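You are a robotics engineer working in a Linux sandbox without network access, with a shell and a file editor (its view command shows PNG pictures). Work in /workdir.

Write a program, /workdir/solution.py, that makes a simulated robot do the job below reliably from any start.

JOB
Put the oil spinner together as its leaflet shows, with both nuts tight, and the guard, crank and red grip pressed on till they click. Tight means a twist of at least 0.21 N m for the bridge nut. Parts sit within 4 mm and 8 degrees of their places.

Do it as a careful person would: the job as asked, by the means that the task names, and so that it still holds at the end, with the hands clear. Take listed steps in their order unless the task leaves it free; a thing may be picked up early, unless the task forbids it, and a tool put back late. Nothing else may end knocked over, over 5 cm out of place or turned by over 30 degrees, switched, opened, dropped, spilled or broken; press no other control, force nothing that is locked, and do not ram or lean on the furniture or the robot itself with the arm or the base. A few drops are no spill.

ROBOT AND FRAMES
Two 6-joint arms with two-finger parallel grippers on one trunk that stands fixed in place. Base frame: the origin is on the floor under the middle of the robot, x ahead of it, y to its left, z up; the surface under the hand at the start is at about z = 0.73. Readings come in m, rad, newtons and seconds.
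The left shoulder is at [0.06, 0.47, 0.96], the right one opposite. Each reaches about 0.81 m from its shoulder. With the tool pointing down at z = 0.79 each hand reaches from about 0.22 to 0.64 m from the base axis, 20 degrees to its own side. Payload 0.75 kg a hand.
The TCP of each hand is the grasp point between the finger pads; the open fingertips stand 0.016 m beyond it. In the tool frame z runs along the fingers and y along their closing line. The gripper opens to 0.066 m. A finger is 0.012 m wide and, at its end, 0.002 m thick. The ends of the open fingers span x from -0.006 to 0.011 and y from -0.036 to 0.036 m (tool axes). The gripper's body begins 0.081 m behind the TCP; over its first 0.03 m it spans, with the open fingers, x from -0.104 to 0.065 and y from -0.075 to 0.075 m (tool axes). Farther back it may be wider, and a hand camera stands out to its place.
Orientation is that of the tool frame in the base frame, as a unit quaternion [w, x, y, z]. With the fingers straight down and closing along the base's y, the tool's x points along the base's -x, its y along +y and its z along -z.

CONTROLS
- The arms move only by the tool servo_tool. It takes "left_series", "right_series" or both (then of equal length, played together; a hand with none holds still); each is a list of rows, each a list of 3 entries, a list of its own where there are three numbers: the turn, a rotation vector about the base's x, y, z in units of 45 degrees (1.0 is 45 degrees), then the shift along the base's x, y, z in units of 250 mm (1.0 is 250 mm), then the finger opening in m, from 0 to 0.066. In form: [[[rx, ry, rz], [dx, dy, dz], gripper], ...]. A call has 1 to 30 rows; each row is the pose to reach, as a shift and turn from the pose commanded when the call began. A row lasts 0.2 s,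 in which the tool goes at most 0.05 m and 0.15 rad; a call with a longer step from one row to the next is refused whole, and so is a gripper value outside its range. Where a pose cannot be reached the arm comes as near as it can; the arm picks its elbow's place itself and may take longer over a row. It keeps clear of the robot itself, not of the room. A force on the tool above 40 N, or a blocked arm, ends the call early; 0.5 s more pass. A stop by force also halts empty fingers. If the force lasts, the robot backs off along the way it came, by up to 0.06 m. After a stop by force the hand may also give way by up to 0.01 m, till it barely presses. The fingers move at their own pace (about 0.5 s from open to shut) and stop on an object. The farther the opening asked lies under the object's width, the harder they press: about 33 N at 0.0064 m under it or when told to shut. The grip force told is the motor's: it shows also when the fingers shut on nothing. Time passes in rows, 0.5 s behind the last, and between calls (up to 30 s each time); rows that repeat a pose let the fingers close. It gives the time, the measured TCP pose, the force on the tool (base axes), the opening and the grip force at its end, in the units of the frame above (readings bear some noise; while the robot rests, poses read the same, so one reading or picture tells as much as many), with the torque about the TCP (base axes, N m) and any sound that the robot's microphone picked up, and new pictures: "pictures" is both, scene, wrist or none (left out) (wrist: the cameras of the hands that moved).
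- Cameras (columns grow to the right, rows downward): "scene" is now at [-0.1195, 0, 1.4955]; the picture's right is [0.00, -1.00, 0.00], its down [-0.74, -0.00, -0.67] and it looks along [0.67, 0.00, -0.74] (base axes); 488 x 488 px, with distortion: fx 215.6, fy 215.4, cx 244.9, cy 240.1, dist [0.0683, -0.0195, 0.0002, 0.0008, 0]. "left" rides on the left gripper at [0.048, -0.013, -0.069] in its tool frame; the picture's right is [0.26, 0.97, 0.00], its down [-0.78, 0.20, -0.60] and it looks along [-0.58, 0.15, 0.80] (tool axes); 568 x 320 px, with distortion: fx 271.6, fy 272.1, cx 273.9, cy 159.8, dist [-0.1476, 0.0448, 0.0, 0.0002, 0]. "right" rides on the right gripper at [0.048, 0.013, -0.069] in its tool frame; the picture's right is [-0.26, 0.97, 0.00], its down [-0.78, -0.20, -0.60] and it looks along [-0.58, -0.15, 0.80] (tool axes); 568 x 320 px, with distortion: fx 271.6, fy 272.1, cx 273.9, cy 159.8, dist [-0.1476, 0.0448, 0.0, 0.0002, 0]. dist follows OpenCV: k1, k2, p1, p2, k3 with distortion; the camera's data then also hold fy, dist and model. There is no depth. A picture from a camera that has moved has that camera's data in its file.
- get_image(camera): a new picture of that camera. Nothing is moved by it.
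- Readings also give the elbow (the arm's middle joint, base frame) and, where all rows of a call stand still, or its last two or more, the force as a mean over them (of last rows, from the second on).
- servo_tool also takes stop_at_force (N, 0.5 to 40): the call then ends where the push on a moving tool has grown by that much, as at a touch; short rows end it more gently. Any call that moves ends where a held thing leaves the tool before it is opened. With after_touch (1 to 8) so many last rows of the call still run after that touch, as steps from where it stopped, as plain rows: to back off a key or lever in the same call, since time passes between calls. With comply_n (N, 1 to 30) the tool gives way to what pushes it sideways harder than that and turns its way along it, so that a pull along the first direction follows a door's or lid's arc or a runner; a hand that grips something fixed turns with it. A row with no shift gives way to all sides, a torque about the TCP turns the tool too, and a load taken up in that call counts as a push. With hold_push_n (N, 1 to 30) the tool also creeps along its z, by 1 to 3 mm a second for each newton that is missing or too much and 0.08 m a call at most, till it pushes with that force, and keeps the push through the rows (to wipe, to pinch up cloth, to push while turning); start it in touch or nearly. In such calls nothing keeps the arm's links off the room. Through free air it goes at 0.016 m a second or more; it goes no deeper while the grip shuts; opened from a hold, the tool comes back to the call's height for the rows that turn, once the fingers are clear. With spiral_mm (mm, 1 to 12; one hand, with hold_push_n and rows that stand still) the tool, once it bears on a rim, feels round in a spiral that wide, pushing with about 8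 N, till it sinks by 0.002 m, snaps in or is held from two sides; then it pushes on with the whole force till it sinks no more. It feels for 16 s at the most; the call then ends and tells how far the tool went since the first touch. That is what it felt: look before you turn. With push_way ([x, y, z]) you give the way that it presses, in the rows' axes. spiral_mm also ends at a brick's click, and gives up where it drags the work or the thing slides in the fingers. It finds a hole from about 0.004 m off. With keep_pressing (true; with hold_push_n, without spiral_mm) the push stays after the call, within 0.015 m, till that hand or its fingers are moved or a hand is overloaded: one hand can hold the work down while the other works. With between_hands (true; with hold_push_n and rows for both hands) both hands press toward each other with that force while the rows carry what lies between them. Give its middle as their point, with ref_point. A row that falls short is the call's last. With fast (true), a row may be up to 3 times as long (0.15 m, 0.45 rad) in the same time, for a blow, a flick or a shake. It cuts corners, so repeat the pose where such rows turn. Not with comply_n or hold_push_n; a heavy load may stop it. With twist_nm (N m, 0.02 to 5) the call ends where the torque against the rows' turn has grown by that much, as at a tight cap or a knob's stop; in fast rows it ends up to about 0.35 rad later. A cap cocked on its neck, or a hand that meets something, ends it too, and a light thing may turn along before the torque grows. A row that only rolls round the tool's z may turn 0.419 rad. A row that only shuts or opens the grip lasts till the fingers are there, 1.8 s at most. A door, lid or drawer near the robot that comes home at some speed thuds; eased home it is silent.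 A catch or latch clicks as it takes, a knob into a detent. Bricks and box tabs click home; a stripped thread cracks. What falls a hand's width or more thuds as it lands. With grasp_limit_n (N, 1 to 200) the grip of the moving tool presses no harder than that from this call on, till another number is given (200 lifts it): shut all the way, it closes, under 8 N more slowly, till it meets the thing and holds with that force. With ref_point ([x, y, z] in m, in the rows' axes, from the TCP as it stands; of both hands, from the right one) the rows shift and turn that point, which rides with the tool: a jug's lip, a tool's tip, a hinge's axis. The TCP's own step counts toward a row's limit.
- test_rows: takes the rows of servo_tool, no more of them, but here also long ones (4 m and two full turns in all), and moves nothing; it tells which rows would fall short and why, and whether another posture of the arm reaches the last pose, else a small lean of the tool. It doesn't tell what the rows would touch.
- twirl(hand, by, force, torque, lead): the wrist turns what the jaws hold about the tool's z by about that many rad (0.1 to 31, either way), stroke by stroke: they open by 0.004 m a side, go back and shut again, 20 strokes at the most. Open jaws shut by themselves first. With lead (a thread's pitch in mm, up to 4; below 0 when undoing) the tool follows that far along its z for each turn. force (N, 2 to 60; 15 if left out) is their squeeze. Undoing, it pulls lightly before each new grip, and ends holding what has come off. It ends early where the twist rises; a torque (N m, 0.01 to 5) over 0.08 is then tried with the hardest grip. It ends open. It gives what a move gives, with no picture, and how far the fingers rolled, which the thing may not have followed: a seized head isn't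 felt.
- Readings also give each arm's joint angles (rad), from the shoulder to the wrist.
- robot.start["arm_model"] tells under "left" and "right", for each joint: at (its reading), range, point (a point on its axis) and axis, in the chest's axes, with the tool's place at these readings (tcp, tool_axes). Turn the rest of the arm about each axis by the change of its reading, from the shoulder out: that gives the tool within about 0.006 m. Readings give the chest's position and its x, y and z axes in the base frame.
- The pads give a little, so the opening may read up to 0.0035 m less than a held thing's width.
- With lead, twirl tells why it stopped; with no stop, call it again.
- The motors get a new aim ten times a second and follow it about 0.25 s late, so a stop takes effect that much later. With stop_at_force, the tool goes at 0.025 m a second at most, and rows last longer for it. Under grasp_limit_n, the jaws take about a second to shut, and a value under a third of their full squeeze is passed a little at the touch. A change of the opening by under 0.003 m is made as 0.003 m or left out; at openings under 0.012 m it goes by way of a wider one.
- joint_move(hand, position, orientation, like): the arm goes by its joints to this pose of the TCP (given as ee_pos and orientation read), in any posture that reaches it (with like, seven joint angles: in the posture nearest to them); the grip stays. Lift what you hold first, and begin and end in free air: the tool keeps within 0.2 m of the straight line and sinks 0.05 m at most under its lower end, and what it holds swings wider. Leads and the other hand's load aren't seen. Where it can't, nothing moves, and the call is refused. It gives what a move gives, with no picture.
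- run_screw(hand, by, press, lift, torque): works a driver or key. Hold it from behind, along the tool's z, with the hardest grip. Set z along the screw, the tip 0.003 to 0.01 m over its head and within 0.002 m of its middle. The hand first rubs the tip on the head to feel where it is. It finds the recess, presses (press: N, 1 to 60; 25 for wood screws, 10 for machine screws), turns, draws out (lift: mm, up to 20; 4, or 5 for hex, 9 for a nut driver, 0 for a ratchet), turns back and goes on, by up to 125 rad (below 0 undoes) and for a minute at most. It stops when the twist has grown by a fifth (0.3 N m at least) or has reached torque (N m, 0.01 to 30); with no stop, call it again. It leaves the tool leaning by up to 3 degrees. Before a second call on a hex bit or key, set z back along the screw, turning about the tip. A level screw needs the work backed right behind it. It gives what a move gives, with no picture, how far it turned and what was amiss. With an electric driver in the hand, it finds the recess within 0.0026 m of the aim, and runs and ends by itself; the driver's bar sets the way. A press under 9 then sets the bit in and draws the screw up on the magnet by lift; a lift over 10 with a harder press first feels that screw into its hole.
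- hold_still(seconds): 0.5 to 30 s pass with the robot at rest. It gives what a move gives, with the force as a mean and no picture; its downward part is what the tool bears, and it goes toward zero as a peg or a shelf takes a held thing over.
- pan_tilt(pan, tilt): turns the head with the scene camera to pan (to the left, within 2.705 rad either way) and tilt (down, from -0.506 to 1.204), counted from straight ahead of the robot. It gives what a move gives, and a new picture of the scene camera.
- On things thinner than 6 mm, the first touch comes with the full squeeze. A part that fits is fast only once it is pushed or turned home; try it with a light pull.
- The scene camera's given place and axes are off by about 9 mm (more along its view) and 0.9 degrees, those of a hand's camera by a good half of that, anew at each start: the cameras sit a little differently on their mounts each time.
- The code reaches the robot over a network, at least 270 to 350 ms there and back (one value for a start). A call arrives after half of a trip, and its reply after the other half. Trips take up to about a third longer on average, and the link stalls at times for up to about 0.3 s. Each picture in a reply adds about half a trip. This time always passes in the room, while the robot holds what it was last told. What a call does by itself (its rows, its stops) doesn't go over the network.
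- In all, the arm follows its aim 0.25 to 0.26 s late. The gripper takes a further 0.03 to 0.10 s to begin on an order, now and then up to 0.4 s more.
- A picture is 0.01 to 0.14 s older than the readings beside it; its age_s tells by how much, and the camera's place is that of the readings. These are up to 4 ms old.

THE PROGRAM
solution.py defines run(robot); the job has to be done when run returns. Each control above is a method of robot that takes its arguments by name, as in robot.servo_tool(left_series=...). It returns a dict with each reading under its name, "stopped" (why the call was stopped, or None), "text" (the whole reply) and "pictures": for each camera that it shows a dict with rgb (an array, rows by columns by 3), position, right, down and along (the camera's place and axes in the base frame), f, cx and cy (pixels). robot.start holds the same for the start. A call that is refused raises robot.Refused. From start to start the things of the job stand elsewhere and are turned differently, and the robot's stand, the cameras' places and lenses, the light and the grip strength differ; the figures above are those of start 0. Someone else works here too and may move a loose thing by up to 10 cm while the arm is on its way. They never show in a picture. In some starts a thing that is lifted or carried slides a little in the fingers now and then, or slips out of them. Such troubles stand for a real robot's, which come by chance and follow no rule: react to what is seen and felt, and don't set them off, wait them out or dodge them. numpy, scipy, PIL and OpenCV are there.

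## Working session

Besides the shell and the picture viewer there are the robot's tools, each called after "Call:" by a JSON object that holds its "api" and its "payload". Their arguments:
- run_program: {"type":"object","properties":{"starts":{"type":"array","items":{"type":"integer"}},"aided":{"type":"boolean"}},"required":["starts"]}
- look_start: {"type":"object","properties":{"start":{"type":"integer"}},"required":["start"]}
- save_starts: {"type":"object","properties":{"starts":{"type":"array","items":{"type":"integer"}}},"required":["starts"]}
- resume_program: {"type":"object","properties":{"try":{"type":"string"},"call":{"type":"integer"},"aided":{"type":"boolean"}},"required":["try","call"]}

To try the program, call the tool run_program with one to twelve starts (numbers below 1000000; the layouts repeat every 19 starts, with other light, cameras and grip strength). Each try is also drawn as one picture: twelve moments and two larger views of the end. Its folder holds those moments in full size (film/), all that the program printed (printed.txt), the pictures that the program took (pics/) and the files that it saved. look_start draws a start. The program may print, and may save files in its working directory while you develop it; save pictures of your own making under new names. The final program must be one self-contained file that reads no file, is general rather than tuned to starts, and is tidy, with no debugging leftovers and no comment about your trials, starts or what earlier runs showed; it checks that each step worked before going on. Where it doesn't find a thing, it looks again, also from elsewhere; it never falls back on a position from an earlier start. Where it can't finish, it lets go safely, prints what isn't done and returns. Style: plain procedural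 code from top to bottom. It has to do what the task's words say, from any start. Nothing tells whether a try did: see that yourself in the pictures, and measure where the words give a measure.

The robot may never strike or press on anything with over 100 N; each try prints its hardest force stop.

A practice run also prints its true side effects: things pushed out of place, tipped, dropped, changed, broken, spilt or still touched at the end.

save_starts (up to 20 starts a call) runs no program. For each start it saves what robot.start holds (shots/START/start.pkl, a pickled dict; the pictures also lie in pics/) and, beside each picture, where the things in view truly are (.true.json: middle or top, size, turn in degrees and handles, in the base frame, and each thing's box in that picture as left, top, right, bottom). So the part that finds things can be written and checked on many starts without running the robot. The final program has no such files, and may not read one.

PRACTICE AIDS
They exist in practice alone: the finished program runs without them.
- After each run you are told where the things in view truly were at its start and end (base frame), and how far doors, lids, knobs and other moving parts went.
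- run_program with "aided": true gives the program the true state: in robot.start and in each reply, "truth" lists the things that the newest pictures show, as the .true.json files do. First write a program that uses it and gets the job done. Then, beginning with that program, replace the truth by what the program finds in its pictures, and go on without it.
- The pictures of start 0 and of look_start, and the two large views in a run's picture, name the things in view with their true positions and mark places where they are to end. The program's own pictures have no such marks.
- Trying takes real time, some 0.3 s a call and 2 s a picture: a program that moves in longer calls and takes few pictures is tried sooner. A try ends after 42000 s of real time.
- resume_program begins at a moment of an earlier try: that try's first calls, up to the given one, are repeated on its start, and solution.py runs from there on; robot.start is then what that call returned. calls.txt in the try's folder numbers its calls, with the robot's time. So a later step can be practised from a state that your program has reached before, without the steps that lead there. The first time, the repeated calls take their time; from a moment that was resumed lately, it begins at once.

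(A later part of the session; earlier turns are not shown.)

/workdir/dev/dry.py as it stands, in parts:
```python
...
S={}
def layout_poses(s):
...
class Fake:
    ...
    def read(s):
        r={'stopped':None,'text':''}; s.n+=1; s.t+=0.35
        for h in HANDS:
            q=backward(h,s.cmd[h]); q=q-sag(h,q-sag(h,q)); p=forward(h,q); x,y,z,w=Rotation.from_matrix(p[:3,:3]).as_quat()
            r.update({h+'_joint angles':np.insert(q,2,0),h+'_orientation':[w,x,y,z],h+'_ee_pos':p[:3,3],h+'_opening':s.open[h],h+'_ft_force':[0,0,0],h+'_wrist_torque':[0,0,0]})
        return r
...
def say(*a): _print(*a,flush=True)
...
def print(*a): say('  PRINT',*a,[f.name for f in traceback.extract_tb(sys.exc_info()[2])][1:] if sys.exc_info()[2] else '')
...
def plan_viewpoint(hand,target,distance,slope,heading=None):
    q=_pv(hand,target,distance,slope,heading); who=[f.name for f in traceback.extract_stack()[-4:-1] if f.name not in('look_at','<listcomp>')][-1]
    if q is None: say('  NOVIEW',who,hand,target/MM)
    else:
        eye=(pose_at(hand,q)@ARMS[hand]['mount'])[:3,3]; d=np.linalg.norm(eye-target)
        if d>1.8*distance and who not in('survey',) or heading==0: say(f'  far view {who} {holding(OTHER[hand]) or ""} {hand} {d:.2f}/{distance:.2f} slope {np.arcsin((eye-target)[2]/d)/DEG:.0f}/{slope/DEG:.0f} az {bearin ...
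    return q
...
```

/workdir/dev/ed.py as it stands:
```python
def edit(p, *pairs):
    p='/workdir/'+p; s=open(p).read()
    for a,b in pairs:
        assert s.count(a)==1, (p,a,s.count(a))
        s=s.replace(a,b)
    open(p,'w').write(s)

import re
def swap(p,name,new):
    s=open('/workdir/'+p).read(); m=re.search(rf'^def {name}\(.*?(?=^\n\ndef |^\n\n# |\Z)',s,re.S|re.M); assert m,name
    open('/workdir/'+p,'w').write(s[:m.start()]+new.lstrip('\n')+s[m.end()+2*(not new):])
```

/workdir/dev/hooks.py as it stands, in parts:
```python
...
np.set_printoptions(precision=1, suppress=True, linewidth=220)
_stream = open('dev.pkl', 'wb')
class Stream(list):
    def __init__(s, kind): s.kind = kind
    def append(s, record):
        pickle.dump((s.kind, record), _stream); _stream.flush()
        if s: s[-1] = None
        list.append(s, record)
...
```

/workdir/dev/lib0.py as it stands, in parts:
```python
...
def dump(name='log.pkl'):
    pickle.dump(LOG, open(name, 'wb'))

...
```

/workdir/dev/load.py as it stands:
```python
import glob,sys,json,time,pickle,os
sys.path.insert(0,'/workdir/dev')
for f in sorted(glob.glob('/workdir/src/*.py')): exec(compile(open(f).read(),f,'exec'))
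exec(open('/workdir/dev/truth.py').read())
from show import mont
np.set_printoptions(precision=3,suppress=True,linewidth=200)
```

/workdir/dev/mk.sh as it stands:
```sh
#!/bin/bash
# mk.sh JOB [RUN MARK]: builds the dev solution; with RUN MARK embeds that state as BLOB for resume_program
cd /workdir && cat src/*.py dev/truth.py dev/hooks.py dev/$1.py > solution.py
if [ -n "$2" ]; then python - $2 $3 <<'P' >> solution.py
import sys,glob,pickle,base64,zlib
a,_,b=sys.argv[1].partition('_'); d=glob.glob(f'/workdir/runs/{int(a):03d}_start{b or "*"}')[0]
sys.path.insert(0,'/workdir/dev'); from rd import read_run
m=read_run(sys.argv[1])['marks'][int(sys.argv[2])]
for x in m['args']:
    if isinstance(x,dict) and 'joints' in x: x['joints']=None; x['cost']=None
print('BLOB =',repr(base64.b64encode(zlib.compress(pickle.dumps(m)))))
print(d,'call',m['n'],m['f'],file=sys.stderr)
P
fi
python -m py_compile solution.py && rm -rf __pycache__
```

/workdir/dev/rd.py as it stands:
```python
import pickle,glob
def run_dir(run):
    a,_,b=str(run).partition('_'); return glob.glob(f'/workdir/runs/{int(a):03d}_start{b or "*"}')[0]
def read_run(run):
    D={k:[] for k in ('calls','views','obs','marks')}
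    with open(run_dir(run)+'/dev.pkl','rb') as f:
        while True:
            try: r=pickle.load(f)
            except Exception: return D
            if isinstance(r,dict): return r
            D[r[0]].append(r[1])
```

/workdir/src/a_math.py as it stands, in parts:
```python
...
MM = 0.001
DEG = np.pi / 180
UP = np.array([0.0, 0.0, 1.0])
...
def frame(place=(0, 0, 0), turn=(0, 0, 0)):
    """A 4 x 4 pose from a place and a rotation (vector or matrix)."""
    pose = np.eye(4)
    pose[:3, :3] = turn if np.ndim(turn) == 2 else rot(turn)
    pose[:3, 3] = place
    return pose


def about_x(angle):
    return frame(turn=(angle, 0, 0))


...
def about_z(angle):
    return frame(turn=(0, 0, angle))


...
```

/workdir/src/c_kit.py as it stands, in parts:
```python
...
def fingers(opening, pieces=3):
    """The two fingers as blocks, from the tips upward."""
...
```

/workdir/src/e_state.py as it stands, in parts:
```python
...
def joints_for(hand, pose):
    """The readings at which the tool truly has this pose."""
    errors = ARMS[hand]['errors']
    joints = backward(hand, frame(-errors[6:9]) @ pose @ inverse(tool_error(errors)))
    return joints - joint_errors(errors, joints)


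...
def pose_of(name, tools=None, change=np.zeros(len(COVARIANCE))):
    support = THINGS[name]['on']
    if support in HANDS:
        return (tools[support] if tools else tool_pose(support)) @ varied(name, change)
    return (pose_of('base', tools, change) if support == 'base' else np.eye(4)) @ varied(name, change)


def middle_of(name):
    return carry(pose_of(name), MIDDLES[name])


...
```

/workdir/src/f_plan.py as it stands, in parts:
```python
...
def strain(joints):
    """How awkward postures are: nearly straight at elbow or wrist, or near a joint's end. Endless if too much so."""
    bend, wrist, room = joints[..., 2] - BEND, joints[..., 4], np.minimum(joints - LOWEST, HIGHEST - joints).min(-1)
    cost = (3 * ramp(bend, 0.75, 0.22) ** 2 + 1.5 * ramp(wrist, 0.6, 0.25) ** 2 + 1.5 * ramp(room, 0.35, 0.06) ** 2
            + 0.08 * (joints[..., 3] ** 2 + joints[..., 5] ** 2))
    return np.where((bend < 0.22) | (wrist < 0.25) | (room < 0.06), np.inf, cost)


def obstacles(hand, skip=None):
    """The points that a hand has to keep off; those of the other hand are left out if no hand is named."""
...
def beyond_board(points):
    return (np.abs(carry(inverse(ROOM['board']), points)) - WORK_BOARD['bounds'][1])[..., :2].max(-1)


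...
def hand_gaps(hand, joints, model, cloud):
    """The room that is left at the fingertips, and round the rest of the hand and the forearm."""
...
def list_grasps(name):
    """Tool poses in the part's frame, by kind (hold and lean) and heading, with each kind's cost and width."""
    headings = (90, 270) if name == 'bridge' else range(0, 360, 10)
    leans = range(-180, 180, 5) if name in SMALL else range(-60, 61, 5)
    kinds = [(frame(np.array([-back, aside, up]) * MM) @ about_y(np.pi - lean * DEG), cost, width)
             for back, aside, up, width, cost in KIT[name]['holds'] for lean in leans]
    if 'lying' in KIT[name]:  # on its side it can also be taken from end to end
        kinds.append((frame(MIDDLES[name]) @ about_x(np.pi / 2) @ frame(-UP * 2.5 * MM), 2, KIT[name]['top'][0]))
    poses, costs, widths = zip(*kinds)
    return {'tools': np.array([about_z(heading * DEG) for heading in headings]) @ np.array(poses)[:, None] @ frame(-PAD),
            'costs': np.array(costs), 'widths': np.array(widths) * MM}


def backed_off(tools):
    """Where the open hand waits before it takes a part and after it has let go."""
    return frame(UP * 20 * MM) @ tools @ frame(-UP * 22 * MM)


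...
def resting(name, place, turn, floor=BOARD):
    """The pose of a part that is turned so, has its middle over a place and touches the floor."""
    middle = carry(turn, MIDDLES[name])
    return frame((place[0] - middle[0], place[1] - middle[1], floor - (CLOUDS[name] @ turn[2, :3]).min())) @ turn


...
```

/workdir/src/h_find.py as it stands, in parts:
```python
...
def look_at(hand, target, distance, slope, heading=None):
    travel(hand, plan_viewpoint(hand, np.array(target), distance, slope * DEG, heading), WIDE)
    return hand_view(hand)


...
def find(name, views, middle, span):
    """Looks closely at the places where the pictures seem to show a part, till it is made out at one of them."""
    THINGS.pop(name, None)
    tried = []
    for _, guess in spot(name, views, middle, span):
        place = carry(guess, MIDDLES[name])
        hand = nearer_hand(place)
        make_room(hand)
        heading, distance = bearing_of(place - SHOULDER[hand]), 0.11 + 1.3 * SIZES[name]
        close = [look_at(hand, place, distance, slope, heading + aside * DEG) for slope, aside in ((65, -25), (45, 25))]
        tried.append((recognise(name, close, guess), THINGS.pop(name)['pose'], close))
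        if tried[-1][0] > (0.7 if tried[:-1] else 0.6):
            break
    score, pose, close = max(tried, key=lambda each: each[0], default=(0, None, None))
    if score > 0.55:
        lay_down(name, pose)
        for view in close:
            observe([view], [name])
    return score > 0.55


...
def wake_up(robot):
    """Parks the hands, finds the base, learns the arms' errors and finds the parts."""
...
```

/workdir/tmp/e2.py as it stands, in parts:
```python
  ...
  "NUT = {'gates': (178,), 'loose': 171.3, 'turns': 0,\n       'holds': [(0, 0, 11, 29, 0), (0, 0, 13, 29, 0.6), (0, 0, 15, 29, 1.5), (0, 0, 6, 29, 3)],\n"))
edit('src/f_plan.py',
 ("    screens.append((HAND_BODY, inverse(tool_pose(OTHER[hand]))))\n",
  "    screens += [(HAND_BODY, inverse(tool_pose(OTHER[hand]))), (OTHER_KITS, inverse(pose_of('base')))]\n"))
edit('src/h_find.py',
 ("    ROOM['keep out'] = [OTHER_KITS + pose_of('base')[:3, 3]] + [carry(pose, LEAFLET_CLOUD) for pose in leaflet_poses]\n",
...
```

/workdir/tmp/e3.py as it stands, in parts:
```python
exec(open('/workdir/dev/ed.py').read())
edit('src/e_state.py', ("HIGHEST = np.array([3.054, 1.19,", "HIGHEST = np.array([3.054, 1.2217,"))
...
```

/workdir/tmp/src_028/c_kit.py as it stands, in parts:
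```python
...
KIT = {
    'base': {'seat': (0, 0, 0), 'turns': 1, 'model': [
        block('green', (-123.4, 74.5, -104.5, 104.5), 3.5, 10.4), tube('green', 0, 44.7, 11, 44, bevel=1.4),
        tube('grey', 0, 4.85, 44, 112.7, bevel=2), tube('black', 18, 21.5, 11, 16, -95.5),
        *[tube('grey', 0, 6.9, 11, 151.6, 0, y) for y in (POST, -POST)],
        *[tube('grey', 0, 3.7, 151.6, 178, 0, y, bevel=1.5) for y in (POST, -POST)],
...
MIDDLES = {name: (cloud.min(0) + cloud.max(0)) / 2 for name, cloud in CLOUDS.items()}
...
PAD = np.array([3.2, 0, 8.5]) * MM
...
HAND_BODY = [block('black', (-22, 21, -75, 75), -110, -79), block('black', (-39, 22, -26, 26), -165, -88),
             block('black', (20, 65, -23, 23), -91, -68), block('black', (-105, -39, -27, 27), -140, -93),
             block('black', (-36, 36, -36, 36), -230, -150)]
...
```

```bash
cd /workdir && cat > tmp/d8.py <<'EOF'
import sys
L=int(sys.argv[1]); sys.argv=sys.argv[:1]
__name__='x'
exec(open('/workdir/dev/dry.py').read())
np.set_printoptions(precision=2,suppress=True,linewidth=200)
S['s']=L; S['seed']=0; S['rng']=np.random.default_rng(0); S['true']=layout_poses(L); S['sw']=[]; r=Fake()
for n in KIT:
    if n not in S['true']: S['true'][n]=resting(n,S['true']['base'][:2,3]+(-.1,-.33),np.eye(4))
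wake_up(r)
name='grip'
say('grip',middle_of(name)/MM, 'axis',pose_of(name)[:3,2],'beyond',beyond_board(middle_of(name))/MM)
cloud=obstacles(None,name); model=fingers(.047)+HAND_BODY
for flip in (1,-1):
  for off in (2.5,5):
    for h in np.arange(0,360,2.5):
        tool=pose_of(name)@about_z(h*DEG)@frame(MIDDLES[name])@about_x(flip*np.pi/2)@frame(-UP*off*MM)@frame(-PAD)
        sl=np.arccos(-tool[2,2])/DEG
        if 15<sl<60 and tool[0,2]>0:
            qs=joints_for('right',np.array([tool,backed_off(tool)]))
            say(flip,off,h,f'slant {sl:.0f}',qs[0],strain(qs),np.array([hand_gaps('right',q,model,cloud) for q in qs]).ravel()/MM)
EOF
OMP_NUM_THREADS=1 python tmp/d8.py 8 | grep -v "far view"
```

```text
grip [ 751. -392.  741.] axis [-0.17 -0.98  0.09] beyond 77.54999999999993
1 2.5 105.0 slant 16 [ 0.16  1.33  0.34 -0.17  1.26 -2.78] [inf inf] [ 4.55 30.   30.   30.  ]
1 2.5 107.5 slant 18 [ 0.17  1.34  0.34 -0.19  1.21 -2.77] [inf inf] [ 4.34 30.   30.   30.  ]
1 2.5 110.0 slant 21 [ 0.17  1.34  0.34 -0.21  1.17 -2.76] [inf inf] [ 4.09 30.   30.   30.  ]
1 2.5 112.5 slant 23 [ 0.18  1.35  0.34 -0.23  1.12 -2.74] [inf inf] [ 3.78 30.   30.   30.  ]
1 2.5 115.0 slant 25 [ 0.18  1.35  0.34 -0.25  1.08 -2.73] [inf inf] [ 3.41 30.   30.   30.  ]
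1 2.5 117.5 slant 28 [ 0.18  1.36  0.34 -0.28  1.03 -2.71] [inf inf] [ 2.95 28.53 30.   30.  ]
1 2.5 120.0 slant 30 [ 0.19  1.29  0.49 -0.32  0.91 -2.66] [ inf 2.56] [ 2.74 27.05 30.   30.  ]
1 2.5 122.5 slant 33 [ 0.19  1.24  0.62 -0.37  0.8  -2.6 ] [ inf 1.71] [ 2.67 24.99 30.   30.  ]
1 2.5 125.0 slant 35 [ 0.2   1.2   0.72 -0.43  0.71 -2.54] [ inf 1.24] [ 2.6  19.45 30.   30.  ]
1 2.5 127.5 slant 38 [ 0.2   1.17  0.8  -0.51  0.64 -2.47] [ inf 0.99] [ 2.55 14.51 30.   30.  ]
1 2.5 130.0 slant 40 [ 0.2   1.15  0.86 -0.59  0.57 -2.38] [1.96 0.87] [ 2.5   9.81 30.   30.  ]
1 2.5 132.5 slant 43 [ 0.21  1.13  0.92 -0.7   0.51 -2.27] [1.8  0.86] [ 2.47  4.21 30.   29.08]
1 2.5 135.0 slant 45 [ 0.21  1.12  0.97 -0.83  0.46 -2.15] [1.81 0.93] [ 2.46 -2.31 30.   21.84]
1 2.5 137.5 slant 48 [ 0.21  1.12  1.01 -0.98  0.41 -1.99] [1.87 1.02] [ 2.45 -8.83 30.   14.59]
1 2.5 140.0 slant 50 [ 0.22  1.11  1.05 -1.16  0.39 -1.82] [1.95 1.11] [  2.45 -15.33  30.     7.36]
1 2.5 142.5 slant 53 [ 0.22  1.11  1.08 -1.35  0.37 -1.63] [2.   1.15] [  2.47 -21.8   30.     0.64]
1 2.5 145.0 slant 55 [ 0.22  1.11  1.11 -1.54  0.37 -1.43] [2.   1.14] [  2.5  -28.22  30.    -4.99]
1 2.5 147.5 slant 58 [ 0.23  1.11  1.13 -1.72  0.39 -1.25] [1.97 1.08] [  2.54 -34.59  30.    -9.82]
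1 5 105.0 slant 16 [ 0.16  1.33  0.34 -0.17  1.26 -2.78] [inf inf] [ 6.79 30.   30.   30.  ]
1 5 107.5 slant 18 [ 0.17  1.33  0.34 -0.19  1.22 -2.77] [inf inf] [ 6.57 30.   30.   30.  ]
1 5 110.0 slant 21 [ 0.17  1.34  0.34 -0.21  1.17 -2.76] [inf inf] [ 6.31 30.   30.   30.  ]
1 5 112.5 slant 23 [ 0.18  1.34  0.34 -0.23  1.13 -2.74] [inf inf] [ 5.99 30.   30.   30.  ]
1 5 115.0 slant 25 [ 0.18  1.35  0.34 -0.25  1.08 -2.73] [inf inf] [ 5.58 30.   30.   30.  ]
1 5 117.5 slant 28 [ 0.19  1.36  0.34 -0.28  1.03 -2.71] [inf inf] [ 5.09 30.   30.   30.  ]
1 5 120.0 slant 30 [ 0.19  1.28  0.52 -0.32  0.9  -2.66] [ inf 2.37] [ 4.9 29.2 30.  30. ]
1 5 122.5 slant 33 [ 0.19  1.22  0.64 -0.38  0.8  -2.6 ] [ inf 1.59] [ 4.77 25.91 30.   30.  ]
1 5 125.0 slant 35 [ 0.2   1.19  0.74 -0.44  0.71 -2.54] [ inf 1.15] [ 4.64 19.95 30.   30.  ]
1 5 127.5 slant 38 [ 0.2   1.16  0.81 -0.51  0.63 -2.46] [2.18 0.93] [ 4.52 14.57 30.   30.  ]
1 5 130.0 slant 40 [ 0.21  1.14  0.88 -0.6   0.56 -2.37] [1.83 0.82] [ 4.41  9.81 30.   30.  ]
1 5 132.5 slant 43 [ 0.21  1.12  0.93 -0.71  0.5  -2.27] [1.7  0.82] [ 4.31  4.87 30.   30.  ]
1 5 135.0 slant 45 [ 0.21  1.11  0.98 -0.84  0.45 -2.14] [1.72 0.89] [ 4.22 -0.55 30.   23.56]
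1 5 137.5 slant 48 [ 0.22  1.11  1.03 -0.99  0.41 -1.98] [1.79 0.99] [ 4.13 -7.15 30.   16.26]
1 5 140.0 slant 50 [ 0.22  1.1   1.06 -1.17  0.39 -1.8 ] [1.87 1.07] [  4.06 -13.73  30.     9.02]
1 5 142.5 slant 53 [ 0.22  1.1   1.1  -1.36  0.37 -1.61] [1.91 1.11] [  3.99 -20.28  30.     1.91]
1 5 145.0 slant 55 [ 0.23  1.1   1.12 -1.56  0.37 -1.42] [1.92 1.1 ] [  3.93 -26.79  30.    -3.74]
1 5 147.5 slant 58 [ 0.23  1.1   1.15 -1.74  0.39 -1.24] [1.88 1.04] [  3.88 -33.26  30.    -9.03]
-1 2.5 285.0 slant 16 [ 0.16  1.33  0.34 -0.17  1.26  0.36] [inf inf] [ 4.42 30.   30.   30.  ]
-1 2.5 287.5 slant 18 [ 0.17  1.33  0.34 -0.19  1.21  0.37] [inf inf] [ 4.21 30.   30.   30.  ]
-1 2.5 290.0 slant 21 [ 0.17  1.34  0.34 -0.21  1.17  0.38] [inf inf] [ 3.97 30.   30.   30.  ]
-1 2.5 292.5 slant 23 [ 0.17  1.34  0.34 -0.23  1.13  0.4 ] [inf inf] [ 3.69 30.   30.   30.  ]
-1 2.5 295.0 slant 25 [ 0.18  1.35  0.34 -0.25  1.08  0.41] [inf inf] [ 3.35 30.   30.   30.  ]
-1 2.5 297.5 slant 28 [ 0.18  1.36  0.34 -0.28  1.03  0.43] [inf inf] [ 2.93 30.   30.   30.  ]
-1 2.5 300.0 slant 30 [ 0.19  1.36  0.34 -0.3   0.99  0.45] [inf inf] [ 2.45 29.49 30.   30.  ]
-1 2.5 302.5 slant 33 [ 0.19  1.27  0.54 -0.35  0.85  0.51] [ inf 1.66] [ 2.35 28.27 30.   30.  ]
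-1 2.5 305.0 slant 35 [ 0.19  1.22  0.66 -0.41  0.75  0.57] [ inf 1.01] [ 2.26 27.01 30.   30.  ]
-1 2.5 307.5 slant 38 [ 0.2   1.19  0.74 -0.48  0.66  0.64] [ inf 0.67] [ 2.18 25.71 30.   30.  ]
-1 2.5 310.0 slant 40 [ 0.2   1.16  0.82 -0.57  0.59  0.73] [ inf 0.52] [ 2.12 21.71 30.   30.  ]
-1 2.5 312.5 slant 43 [ 0.21  1.15  0.88 -0.67  0.53  0.83] [1.54 0.52] [ 2.07 17.43 30.   30.  ]
-1 2.5 315.0 slant 45 [ 0.21  1.13  0.93 -0.79  0.47  0.95] [1.52 0.62] [ 2.03 13.11 30.   30.  ]
-1 2.5 317.5 slant 48 [ 0.21  1.12  0.98 -0.93  0.43  1.1 ] [1.64 0.78] [ 2.01  8.77 30.   30.  ]
-1 2.5 320.0 slant 50 [ 0.22  1.11  1.02 -1.1   0.39  1.27] [1.79 0.96] [ 2.    4.42 30.   30.  ]
-1 2.5 322.5 slant 53 [ 0.22  1.11  1.06 -1.29  0.38  1.46] [1.93 1.11] [ 2.    0.06 30.   30.  ]
-1 2.5 325.0 slant 55 [ 0.22  1.11  1.09 -1.49  0.37  1.65] [2.04 1.21] [ 2.01 -4.3  30.   28.28]
-1 2.5 327.5 slant 58 [ 0.22  1.11  1.12 -1.68  0.38  1.84] [2.1  1.25] [ 2.04 -8.64 30.   23.13]
-1 5 285.0 slant 16 [ 0.16  1.32  0.34 -0.17  1.26  0.36] [inf inf] [ 6.64 30.   30.   30.  ]
-1 5 287.5 slant 18 [ 0.17  1.33  0.34 -0.19  1.22  0.37] [inf inf] [ 6.43 30.   30.   30.  ]
-1 5 290.0 slant 21 [ 0.17  1.33  0.34 -0.21  1.17  0.38] [inf inf] [ 6.18 30.   30.   30.  ]
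-1 5 292.5 slant 23 [ 0.17  1.34  0.34 -0.23  1.13  0.4 ] [inf inf] [ 5.88 30.   30.   30.  ]
-1 5 295.0 slant 25 [ 0.18  1.35  0.34 -0.25  1.08  0.41] [inf inf] [ 5.51 30.   30.   30.  ]
-1 5 297.5 slant 28 [ 0.18  1.35  0.34 -0.28  1.04  0.43] [inf inf] [ 5.06 30.   30.   30.  ]
-1 5 300.0 slant 30 [ 0.19  1.33  0.39 -0.31  0.97  0.46] [ inf 2.62] [ 4.6 30.  30.  30. ]
-1 5 302.5 slant 33 [ 0.19  1.26  0.56 -0.36  0.84  0.52] [inf 1.5] [ 4.45 30.   30.   30.  ]
-1 5 305.0 slant 35 [ 0.2   1.21  0.68 -0.42  0.74  0.58] [inf 0.9] [ 4.3  29.05 30.   30.  ]
-1 5 307.5 slant 38 [ 0.2   1.18  0.76 -0.49  0.66  0.65] [ inf 0.59] [ 4.16 27.69 30.   30.  ]
-1 5 310.0 slant 40 [ 0.2   1.15  0.83 -0.57  0.59  0.73] [1.62 0.47] [ 4.03 23.62 30.   30.  ]
-1 5 312.5 slant 43 [ 0.21  1.13  0.9  -0.67  0.52  0.84] [1.42 0.48] [ 3.91 19.26 30.   30.  ]
-1 5 315.0 slant 45 [ 0.21  1.12  0.95 -0.8   0.47  0.96] [1.44 0.59] [ 3.79 14.87 30.   30.  ]
-1 5 317.5 slant 48 [ 0.21  1.11  1.   -0.94  0.42  1.11] [1.56 0.75] [ 3.69 10.46 30.   30.  ]
-1 5 320.0 slant 50 [ 0.22  1.1   1.04 -1.12  0.39  1.28] [1.71 0.93] [ 3.6   6.02 30.   30.  ]
-1 5 322.5 slant 53 [ 0.22  1.1   1.07 -1.31  0.38  1.47] [1.86 1.08] [ 3.51  1.58 30.   30.  ]
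-1 5 325.0 slant 55 [ 0.22  1.1   1.11 -1.5   0.37  1.67] [1.96 1.17] [ 3.44 -2.87 30.   29.7 ]
-1 5 327.5 slant 58 [ 0.23  1.1   1.13 -1.69  0.38  1.86] [2.02 1.21] [ 3.38 -7.3  30.   24.47]
```

```bash
cd /workdir && cat > tmp/e4.py <<'EOF'
exec(open('/workdir/dev/ed.py').read())
edit('src/f_plan.py', ("        kinds.append((frame(MIDDLES[name]) @ about_x(np.pi / 2) @ frame(-UP * 2.5 * MM), 2, KIT[name]['top'][0]))\n",
"""        kinds += [(frame(MIDDLES[name], UP * turn * DEG) @ about_x(way * DEG) @ frame(-UP * 3 * MM), 2, KIT[name]['top'][0])
                  for way in (90, -90) for turn in (0, 5)]
"""))
EOF
python tmp/e4.py; export OMP_NUM_THREADS=1; (python dev/dry.py -tleft_nut=180 -tcup=88 -tbush=90 20 26 33 > tmp/dryA.txt 2>&1 &) ; timeout 500 python dev/dry.py -g 27 46 65 84 103 122 141 160 179 198 23 42 > tmp/dryB.txt 2>&1; sleep 120; cat tmp/dryA.txt tmp/dryB.txt | grep -av "far view\|put together" | uniq -c | grep -v "swings \[\]"
```

```text
      1 layout 1 20 [483.  70.]
      1   grip 5s R h0,26 [az-82 t35 b1.73 g2/14] [az-40 t55 b0.94 g14/15] via1 [408. -90.]
      1   left nut 19s R h0,6 [az113 t45 b2.06 g1/12] [az101 t41 b1.24 g3/23] via-0 [298.  73.]
      1   swings ['x-23l65', 'x-14l65', 112.5, 180.0, 'bl0.3az20', 'br0.3az15', 'cl0.2az25', 'cr0.3az15', 'gl0.3az15', 'gr0.4az25'] sim 1706s calls 647 cpu 55s mem 177
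      1 layout 7 26 [583. 120.]
      1   grip 4s R h0,26 [az-3 t32 b1.22 g3/25] [az30 t50 b1.02 g14/16] via1 [428.  80.]
      1   bush 0s L h0,11 [az-150 t35 b0.55 g4/27] [az10 t55 b1.07 g8/8] seat
      1   lid 0s R h0,21 [az39 t30 b0.74 g12/30] [az0 t30 b1.31 g12/30] via1 [458. -90.]
      1   left nut 13s R h0,6 [az118 t45 b1.44 g1/12] [az90 t40 b1.32 g7/30] via-0 [398.  -7.]
      1   left nut 0s L h0,11 [az-90 t35 b1.28 g4/12] [az-100 t60 b0.75 g5/25] seat
      1   crank 5s R h0,13 [az19 t5 b1.26 g6/30] [az120 t5 b0.97 g6/30] via1 [409. -59.]
      1   swings ['x-23l65', 'x-14l65', 67.5, 157.5, 'bl0.3az15', 'brinf', 'cl0.3az-75', 'crinf', 'gl0.3az10', 'grinf'] sim 1855s calls 711 cpu 51s mem 190
      1 layout 14 33 [483.  70.]
      1   grip 5s R h0,26 [az69 t45 b1.87 g2/13] [az130 t40 b1.12 g12/13] via1 [398. -80.]
      3   PRINT bush: no hand has room to take the bush; looking again ['plan_move', 'plan_move', 'expect']
      1   bush 13s L h0,11 [az-99 t12 b1.37 g1/4] [az-90 t10 b1.60 g6/30] via-0 [478. 433.]
      1   bush 1s L h0,11 [az90 t30 b1.49 g4/8] [az10 t55 b1.20 g8/8] seat
      1   left nut 21s R h0,6 [az-69 t40 b1.34 g1/17] [az99 t46 b1.29 g3/21] via-0 [298.  73.]
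      1   swings ['x-23l65', 'x-14l65', 112.5, 180.0, 'bl0.3az15', 'br0.4az15', 'cl0.2az-110', 'cr0.3az75', 'gl0.3az-100', 'gr0.4az25'] sim 1882s calls 694 cpu 97s mem 190
      1 layout 8 27 [583.  20.]
      1   grip 6s R h3,16 [az-13 t46 b0.72 g4/14] [az-105 t7 b1.84 g5/30] via0 [ 370. -346.]
      1   grip 5s R h0,26 [az120 t45 b1.62 g2/14] [az-80 t40 b1.73 g17/22] via1 [ 378. -360.]
      1 layout 8 46 [583.  20.]
      1   grip 7s R h3,17 [az-14 t40 b0.71 g3/24] [az-43 t21 b0.97 g4/30] via0 [ 637. -336.]
      1   grip 5s R h0,26 [az60 t35 b1.21 g2/12] [az-40 t50 b1.23 g18/18] via1 [ 628. -350.]
      1 layout 8 65 [583.  20.]
      1   grip 8s R h3,17 [az-15 t41 b0.67 g2/9] [az-146 t11 b0.62 g5/16] via0 [ 443. -108.]
      1   grip 6s L h0,26 [az-30 t45 b0.86 g2/13] [az-140 t40 b1.04 g18/25] via1 [468. 380.]
      1 layout 8 84 [583.  20.]
      1   PRINT grip: no hand has room to take the grip; looking again ['plan_move', 'plan_move', 'expect']
      1   grip 10s R h3,16 [az-13 t46 b0.68 g3/12] [az-135 t7 b1.78 g5/30] via0 [ 378. -344.]
      1   grip 5s R h0,26 [az90 t45 b1.95 g2/14] [az-30 t40 b1.10 g4/11] via1 [ 428. -100.]
      1 layout 8 103 [583.  20.]
      1   grip 5s R h3,16 [az-15 t42 b0.68 g2/19] [az-60 t5 b1.96 g5/30] via0 [ 370. -346.]
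      1   grip 5s R h0,26 [az120 t45 b1.65 g2/14] [az50 t40 b1.27 g17/30] via1 [ 628. -350.]
      1 layout 8 122 [583.  20.]
      1   grip 6s R h3,17 [az-16 t45 b0.75 g3/14] [az-105 t7 b1.89 g5/30] via0 [ 370. -346.]
      1   grip 5s R h0,26 [az120 t45 b1.69 g2/14] [az-30 t40 b1.16 g5/12] via1 [ 428. -100.]
      1 layout 8 141 [583.  20.]
      1   grip 5s R h3,17 [az-19 t47 b0.70 g2/11] [az-105 t7 b1.88 g5/30] via0 [ 370. -346.]
      1   grip 5s R h0,26 [az120 t45 b1.66 g2/14] [az50 t40 b1.28 g17/30] via1 [ 628. -350.]
      1 layout 8 160 [583.  20.]
      1   grip 7s R h3,17 [az-13 t40 b0.66 g2/22] [az-60 t5 b1.95 g5/30] via0 [ 370. -346.]
      1   grip 5s R h0,26 [az120 t45 b1.66 g2/14] [az-30 t40 b1.15 g5/12] via1 [ 428. -100.]
      1 layout 8 179 [583.  20.]
      1   grip 6s R h3,16 [az-13 t41 b0.74 g3/20] [az-60 t5 b1.98 g5/30] via0 [ 370. -346.]
      1   grip 5s R h0,26 [az120 t45 b1.68 g2/14] [az-30 t40 b1.28 g17/30] via1 [ 628. -350.]
      1 layout 8 198 [583.  20.]
      2   PRINT grip: no hand has room to take the grip; looking again ['plan_move', 'plan_move', 'expect']
      1   grip 5s R h3,17 [az-17 t47 b0.73 g2/10] [az-90 t5 b1.90 g5/30] via0 [ 378. -344.]
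      1   grip 5s R h0,26 [az90 t45 b1.97 g2/14] [az50 t40 b1.26 g17/30] via1 [ 628. -350.]
      1 layout 4 23 [482. -30.]
      1   grip 4s R h3,16 [az-112 t24 b1.16 g3/13] [az-90 t5 b1.38 g5/30] via0 [ 517. -384.]
      1   grip 4s R h0,26 [az90 t40 b1.38 g2/17] [az70 t45 b1.65 g18/17] via1 [ 517. -400.]
      1 layout 4 42 [482. -30.]
      1   grip 5s R h3,17 [az-112 t23 b1.20 g4/13] [az-135 t7 b1.28 g5/30] via0 [ 517. -384.]
      1   grip 5s R h0,26 [az90 t40 b1.39 g2/17] [az70 t45 b1.64 g18/17] via1 [ 517. -400.]
```

```bash
cd /workdir && cat > tmp/e5.py <<'EOF'
exec(open('/workdir/dev/ed.py').read())
edit('src/f_plan.py', ("""        kinds += [(frame(MIDDLES[name], UP * turn * DEG) @ about_x(way * DEG) @ frame(-UP * 3 * MM), 2, KIT[name]['top'][0])
                  for way in (90, -90) for turn in (0, 5)]
""", """        kinds += [(frame(MIDDLES[name], UP * turn * DEG) @ about_x(way * DEG) @ frame(-UP * back * MM), 0.6 * back,
                   KIT[name]['top'][0]) for way in (90, -90) for turn in (0, 5) for back in (3, 5)]
"""))
edit('src/h_find.py', ("""        close = [look_at(hand, place, distance, slope, heading + aside * DEG) for slope, aside in ((65, -25), (45, 25))]
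""", """        if plan_viewpoint(hand, place, distance, 55 * DEG) is None:
            continue
        close = [look_at(hand, place, distance, slope, heading + aside * DEG) for slope, aside in ((65, -25), (45, 25))]
"""))
edit('dev/hooks.py', ("_stream = open('dev.pkl', 'wb')\n", "_streams = [open('dev0.pkl', 'wb')]\n"),
 ("        pickle.dump((s.kind, record), _stream); _stream.flush()\n", "        if _streams[-1].tell() > 30e6: _streams.append(open(f'dev{len(_streams)}.pkl', 'wb'))\n        pickle.dump((s.kind, record), _streams[-1]); _streams[-1].flush()\n"))
open('/workdir/dev/rd.py','w').write('''import pickle,glob
def run_dir(run):
    a,_,b=str(run).partition('_'); return glob.glob(f'/workdir/runs/{int(a):03d}_start{b or "*"}')[0]
def read_run(run):
    D={k:[] for k in ('calls','views','obs','marks')}
    for p in sorted(glob.glob(run_dir(run)+'/dev*.pkl')):
        with open(p,'rb') as f:
            while True:
                try: r=pickle.load(f)
                except Exception: break
                D[r[0]].append(r[1])
    return D
''')
EOF
python tmp/e5.py; export OMP_NUM_THREADS=1; (python dev/dry.py 21 25 32 > tmp/dryA.txt 2>&1 &) ; timeout 500 python dev/dry.py -g 84 198 217 236 255 274 > tmp/dryB.txt 2>&1; sleep 60; cat tmp/dryA.txt tmp/dryB.txt | grep -av "far view\|put together" | uniq -c | grep -v "swings \[\]"; dev/mk.sh j_full; rm -rf tmp/src_032; cp -r src tmp/src_032; python -c "
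for s in (97,101,108,110,113,98,99,103): print(s,s%19,end='; ')"
```

```text
      1 layout 2 21 [583.  20.]
      1   grip 6s R h0,26 [az48 t5 b0.87 g3/30] [az0 t5 b1.85 g5/22] via0 [ 372. -300.]
      1   grip 5s R h0,26 [az180 t35 b1.18 g2/13] [az-30 t50 b1.26 g18/18] via1 [ 618. -310.]
      1   left nut 2s R h0,11 [az90 t0 b1.52 g4/30] [az40 t0 b1.08 g4/30] via1 [398. -80.]
      1   crank 5s R h0,13 [az90 t0 b1.26 g6/30] [az70 t0 b1.28 g6/30] via1 [ 508. -297.]
      1   grip 0s R h0,26 [az-30 t60 b1.29 g18/11] [az40 t60 b0.48 g14/23] seat
      1   swings ['x-23l65', 'x-27l65', 90.0, 112.5, 'bl0.3az-5', 'br0.4az15', 'cl0.3az-75', 'cr0.3az70', 'gl0.4az-15', 'gr1.4az25'] sim 1785s calls 689 cpu 50s mem 194
      1 layout 6 25 [533.  70.]
      1   grip 6s R h3,16 [az-19 t29 b0.87 g4/24] [az60 t5 b0.90 g5/25] via0 [360. -14.]
      1   grip 7s L h0,26 [az-120 t35 b1.12 g2/14] [az-100 t50 b1.24 g16/15] via1 [498. 450.]
      1   left nut 3s R h0,11 [az35 t5 b1.82 g4/30] [az60 t5 b0.96 g4/30] via1 [348.   0.]
      1   swings ['x-23l65', 'x-14l65', 97.5, 180.0, 'bl0.3az15', 'br0.5az20', 'cl0.3az20', 'cr0.3az25', 'gl0.3az10', 'gr1.1az30'] sim 1736s calls 670 cpu 45s mem 194
      1 layout 13 32 [583.  20.]
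      1   grip 5s R h0,26 [az29 t10 b0.73 g3/30] [az150 t10 b1.35 g5/14] via0 [ 383. -128.]
      1   grip 5s L h0,26 [az-30 t45 b0.91 g2/23] [az170 t40 b1.25 g18/12] via1 [398. 390.]
      1   left nut 2s R h0,11 [az50 t0 b1.84 g4/30] [az50 t0 b1.08 g4/30] via1 [398. -80.]
      1   bearing 20s L h0,11 [az-142 t40 b1.16 g2/19] [az-150 t40 b1.10 g8/30] via-0 [407. 165.]
      1   grip 0s L h0,26 [az-120 t55 b1.55 g18/27] [az-40 t55 b0.64 g14/28] seat
      1   swings ['x-23l65', 'x-27l65', 97.5, 112.5, 'bl0.3az-5', 'br0.5az15', 'cl0.3az-5', 'cr0.4az70', 'gl0.4az-15', 'gr1.4az25'] sim 1808s calls 689 cpu 64s mem 214
      1 layout 8 84 [583.  20.]
      1   grip 7s R h5,16 [az-19 t49 b0.67 g3/8] [az-146 t11 b0.64 g5/12] via0 [ 443. -108.]
      1   grip 5s L h0,26 [az-30 t45 b0.90 g2/13] [az-140 t40 b1.10 g18/24] via1 [468. 380.]
      1 layout 8 198 [583.  20.]
      1   PRINT grip: no hand has room to take the grip; looking again ['plan_move', 'plan_move', 'expect']
      1   grip 6s R h5,16 [az-18 t47 b0.73 g2/11] [az-135 t7 b1.82 g7/30] via0 [ 378. -344.]
      1   grip 5s R h0,26 [az90 t45 b1.97 g2/14] [az50 t40 b1.26 g17/30] via1 [ 628. -350.]
      1 layout 8 217 [583.  20.]
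      1   grip 6s R h3,16 [az-13 t40 b0.63 g2/22] [az-60 t5 b1.94 g5/30] via0 [ 370. -346.]
      1   grip 5s R h0,26 [az120 t45 b1.65 g2/14] [az-30 t40 b1.22 g17/30] via1 [ 628. -350.]
      1 layout 8 236 [583.  20.]
      1   grip 10s R h3,17 [az-13 t44 b0.70 g3/15] [az-105 t7 b1.85 g5/30] via0 [ 370. -346.]
      1   grip 5s R h0,26 [az120 t45 b1.64 g2/14] [az-30 t40 b1.15 g5/12] via1 [ 428. -100.]
      1 layout 8 255 [583.  20.]
      1   grip 9s R h3,17 [az-15 t45 b0.72 g2/13] [az-105 t7 b1.84 g5/30] via0 [ 370. -346.]
      1   grip 5s R h0,26 [az120 t45 b1.64 g2/14] [az-30 t40 b1.12 g5/12] via1 [ 428. -100.]
      1 layout 8 274 [583.  20.]
      1   grip 6s R h3,17 [az-14 t43 b0.69 g3/19] [az-105 t7 b1.88 g5/30] via0 [ 370. -346.]
      1   grip 5s R h0,26 [az120 t45 b1.66 g2/14] [az50 t40 b1.28 g17/30] via1 [ 628. -350.]
97 2; 101 6; 108 13; 110 15; 113 18; 98 3; 99 4; 103 8; 
```

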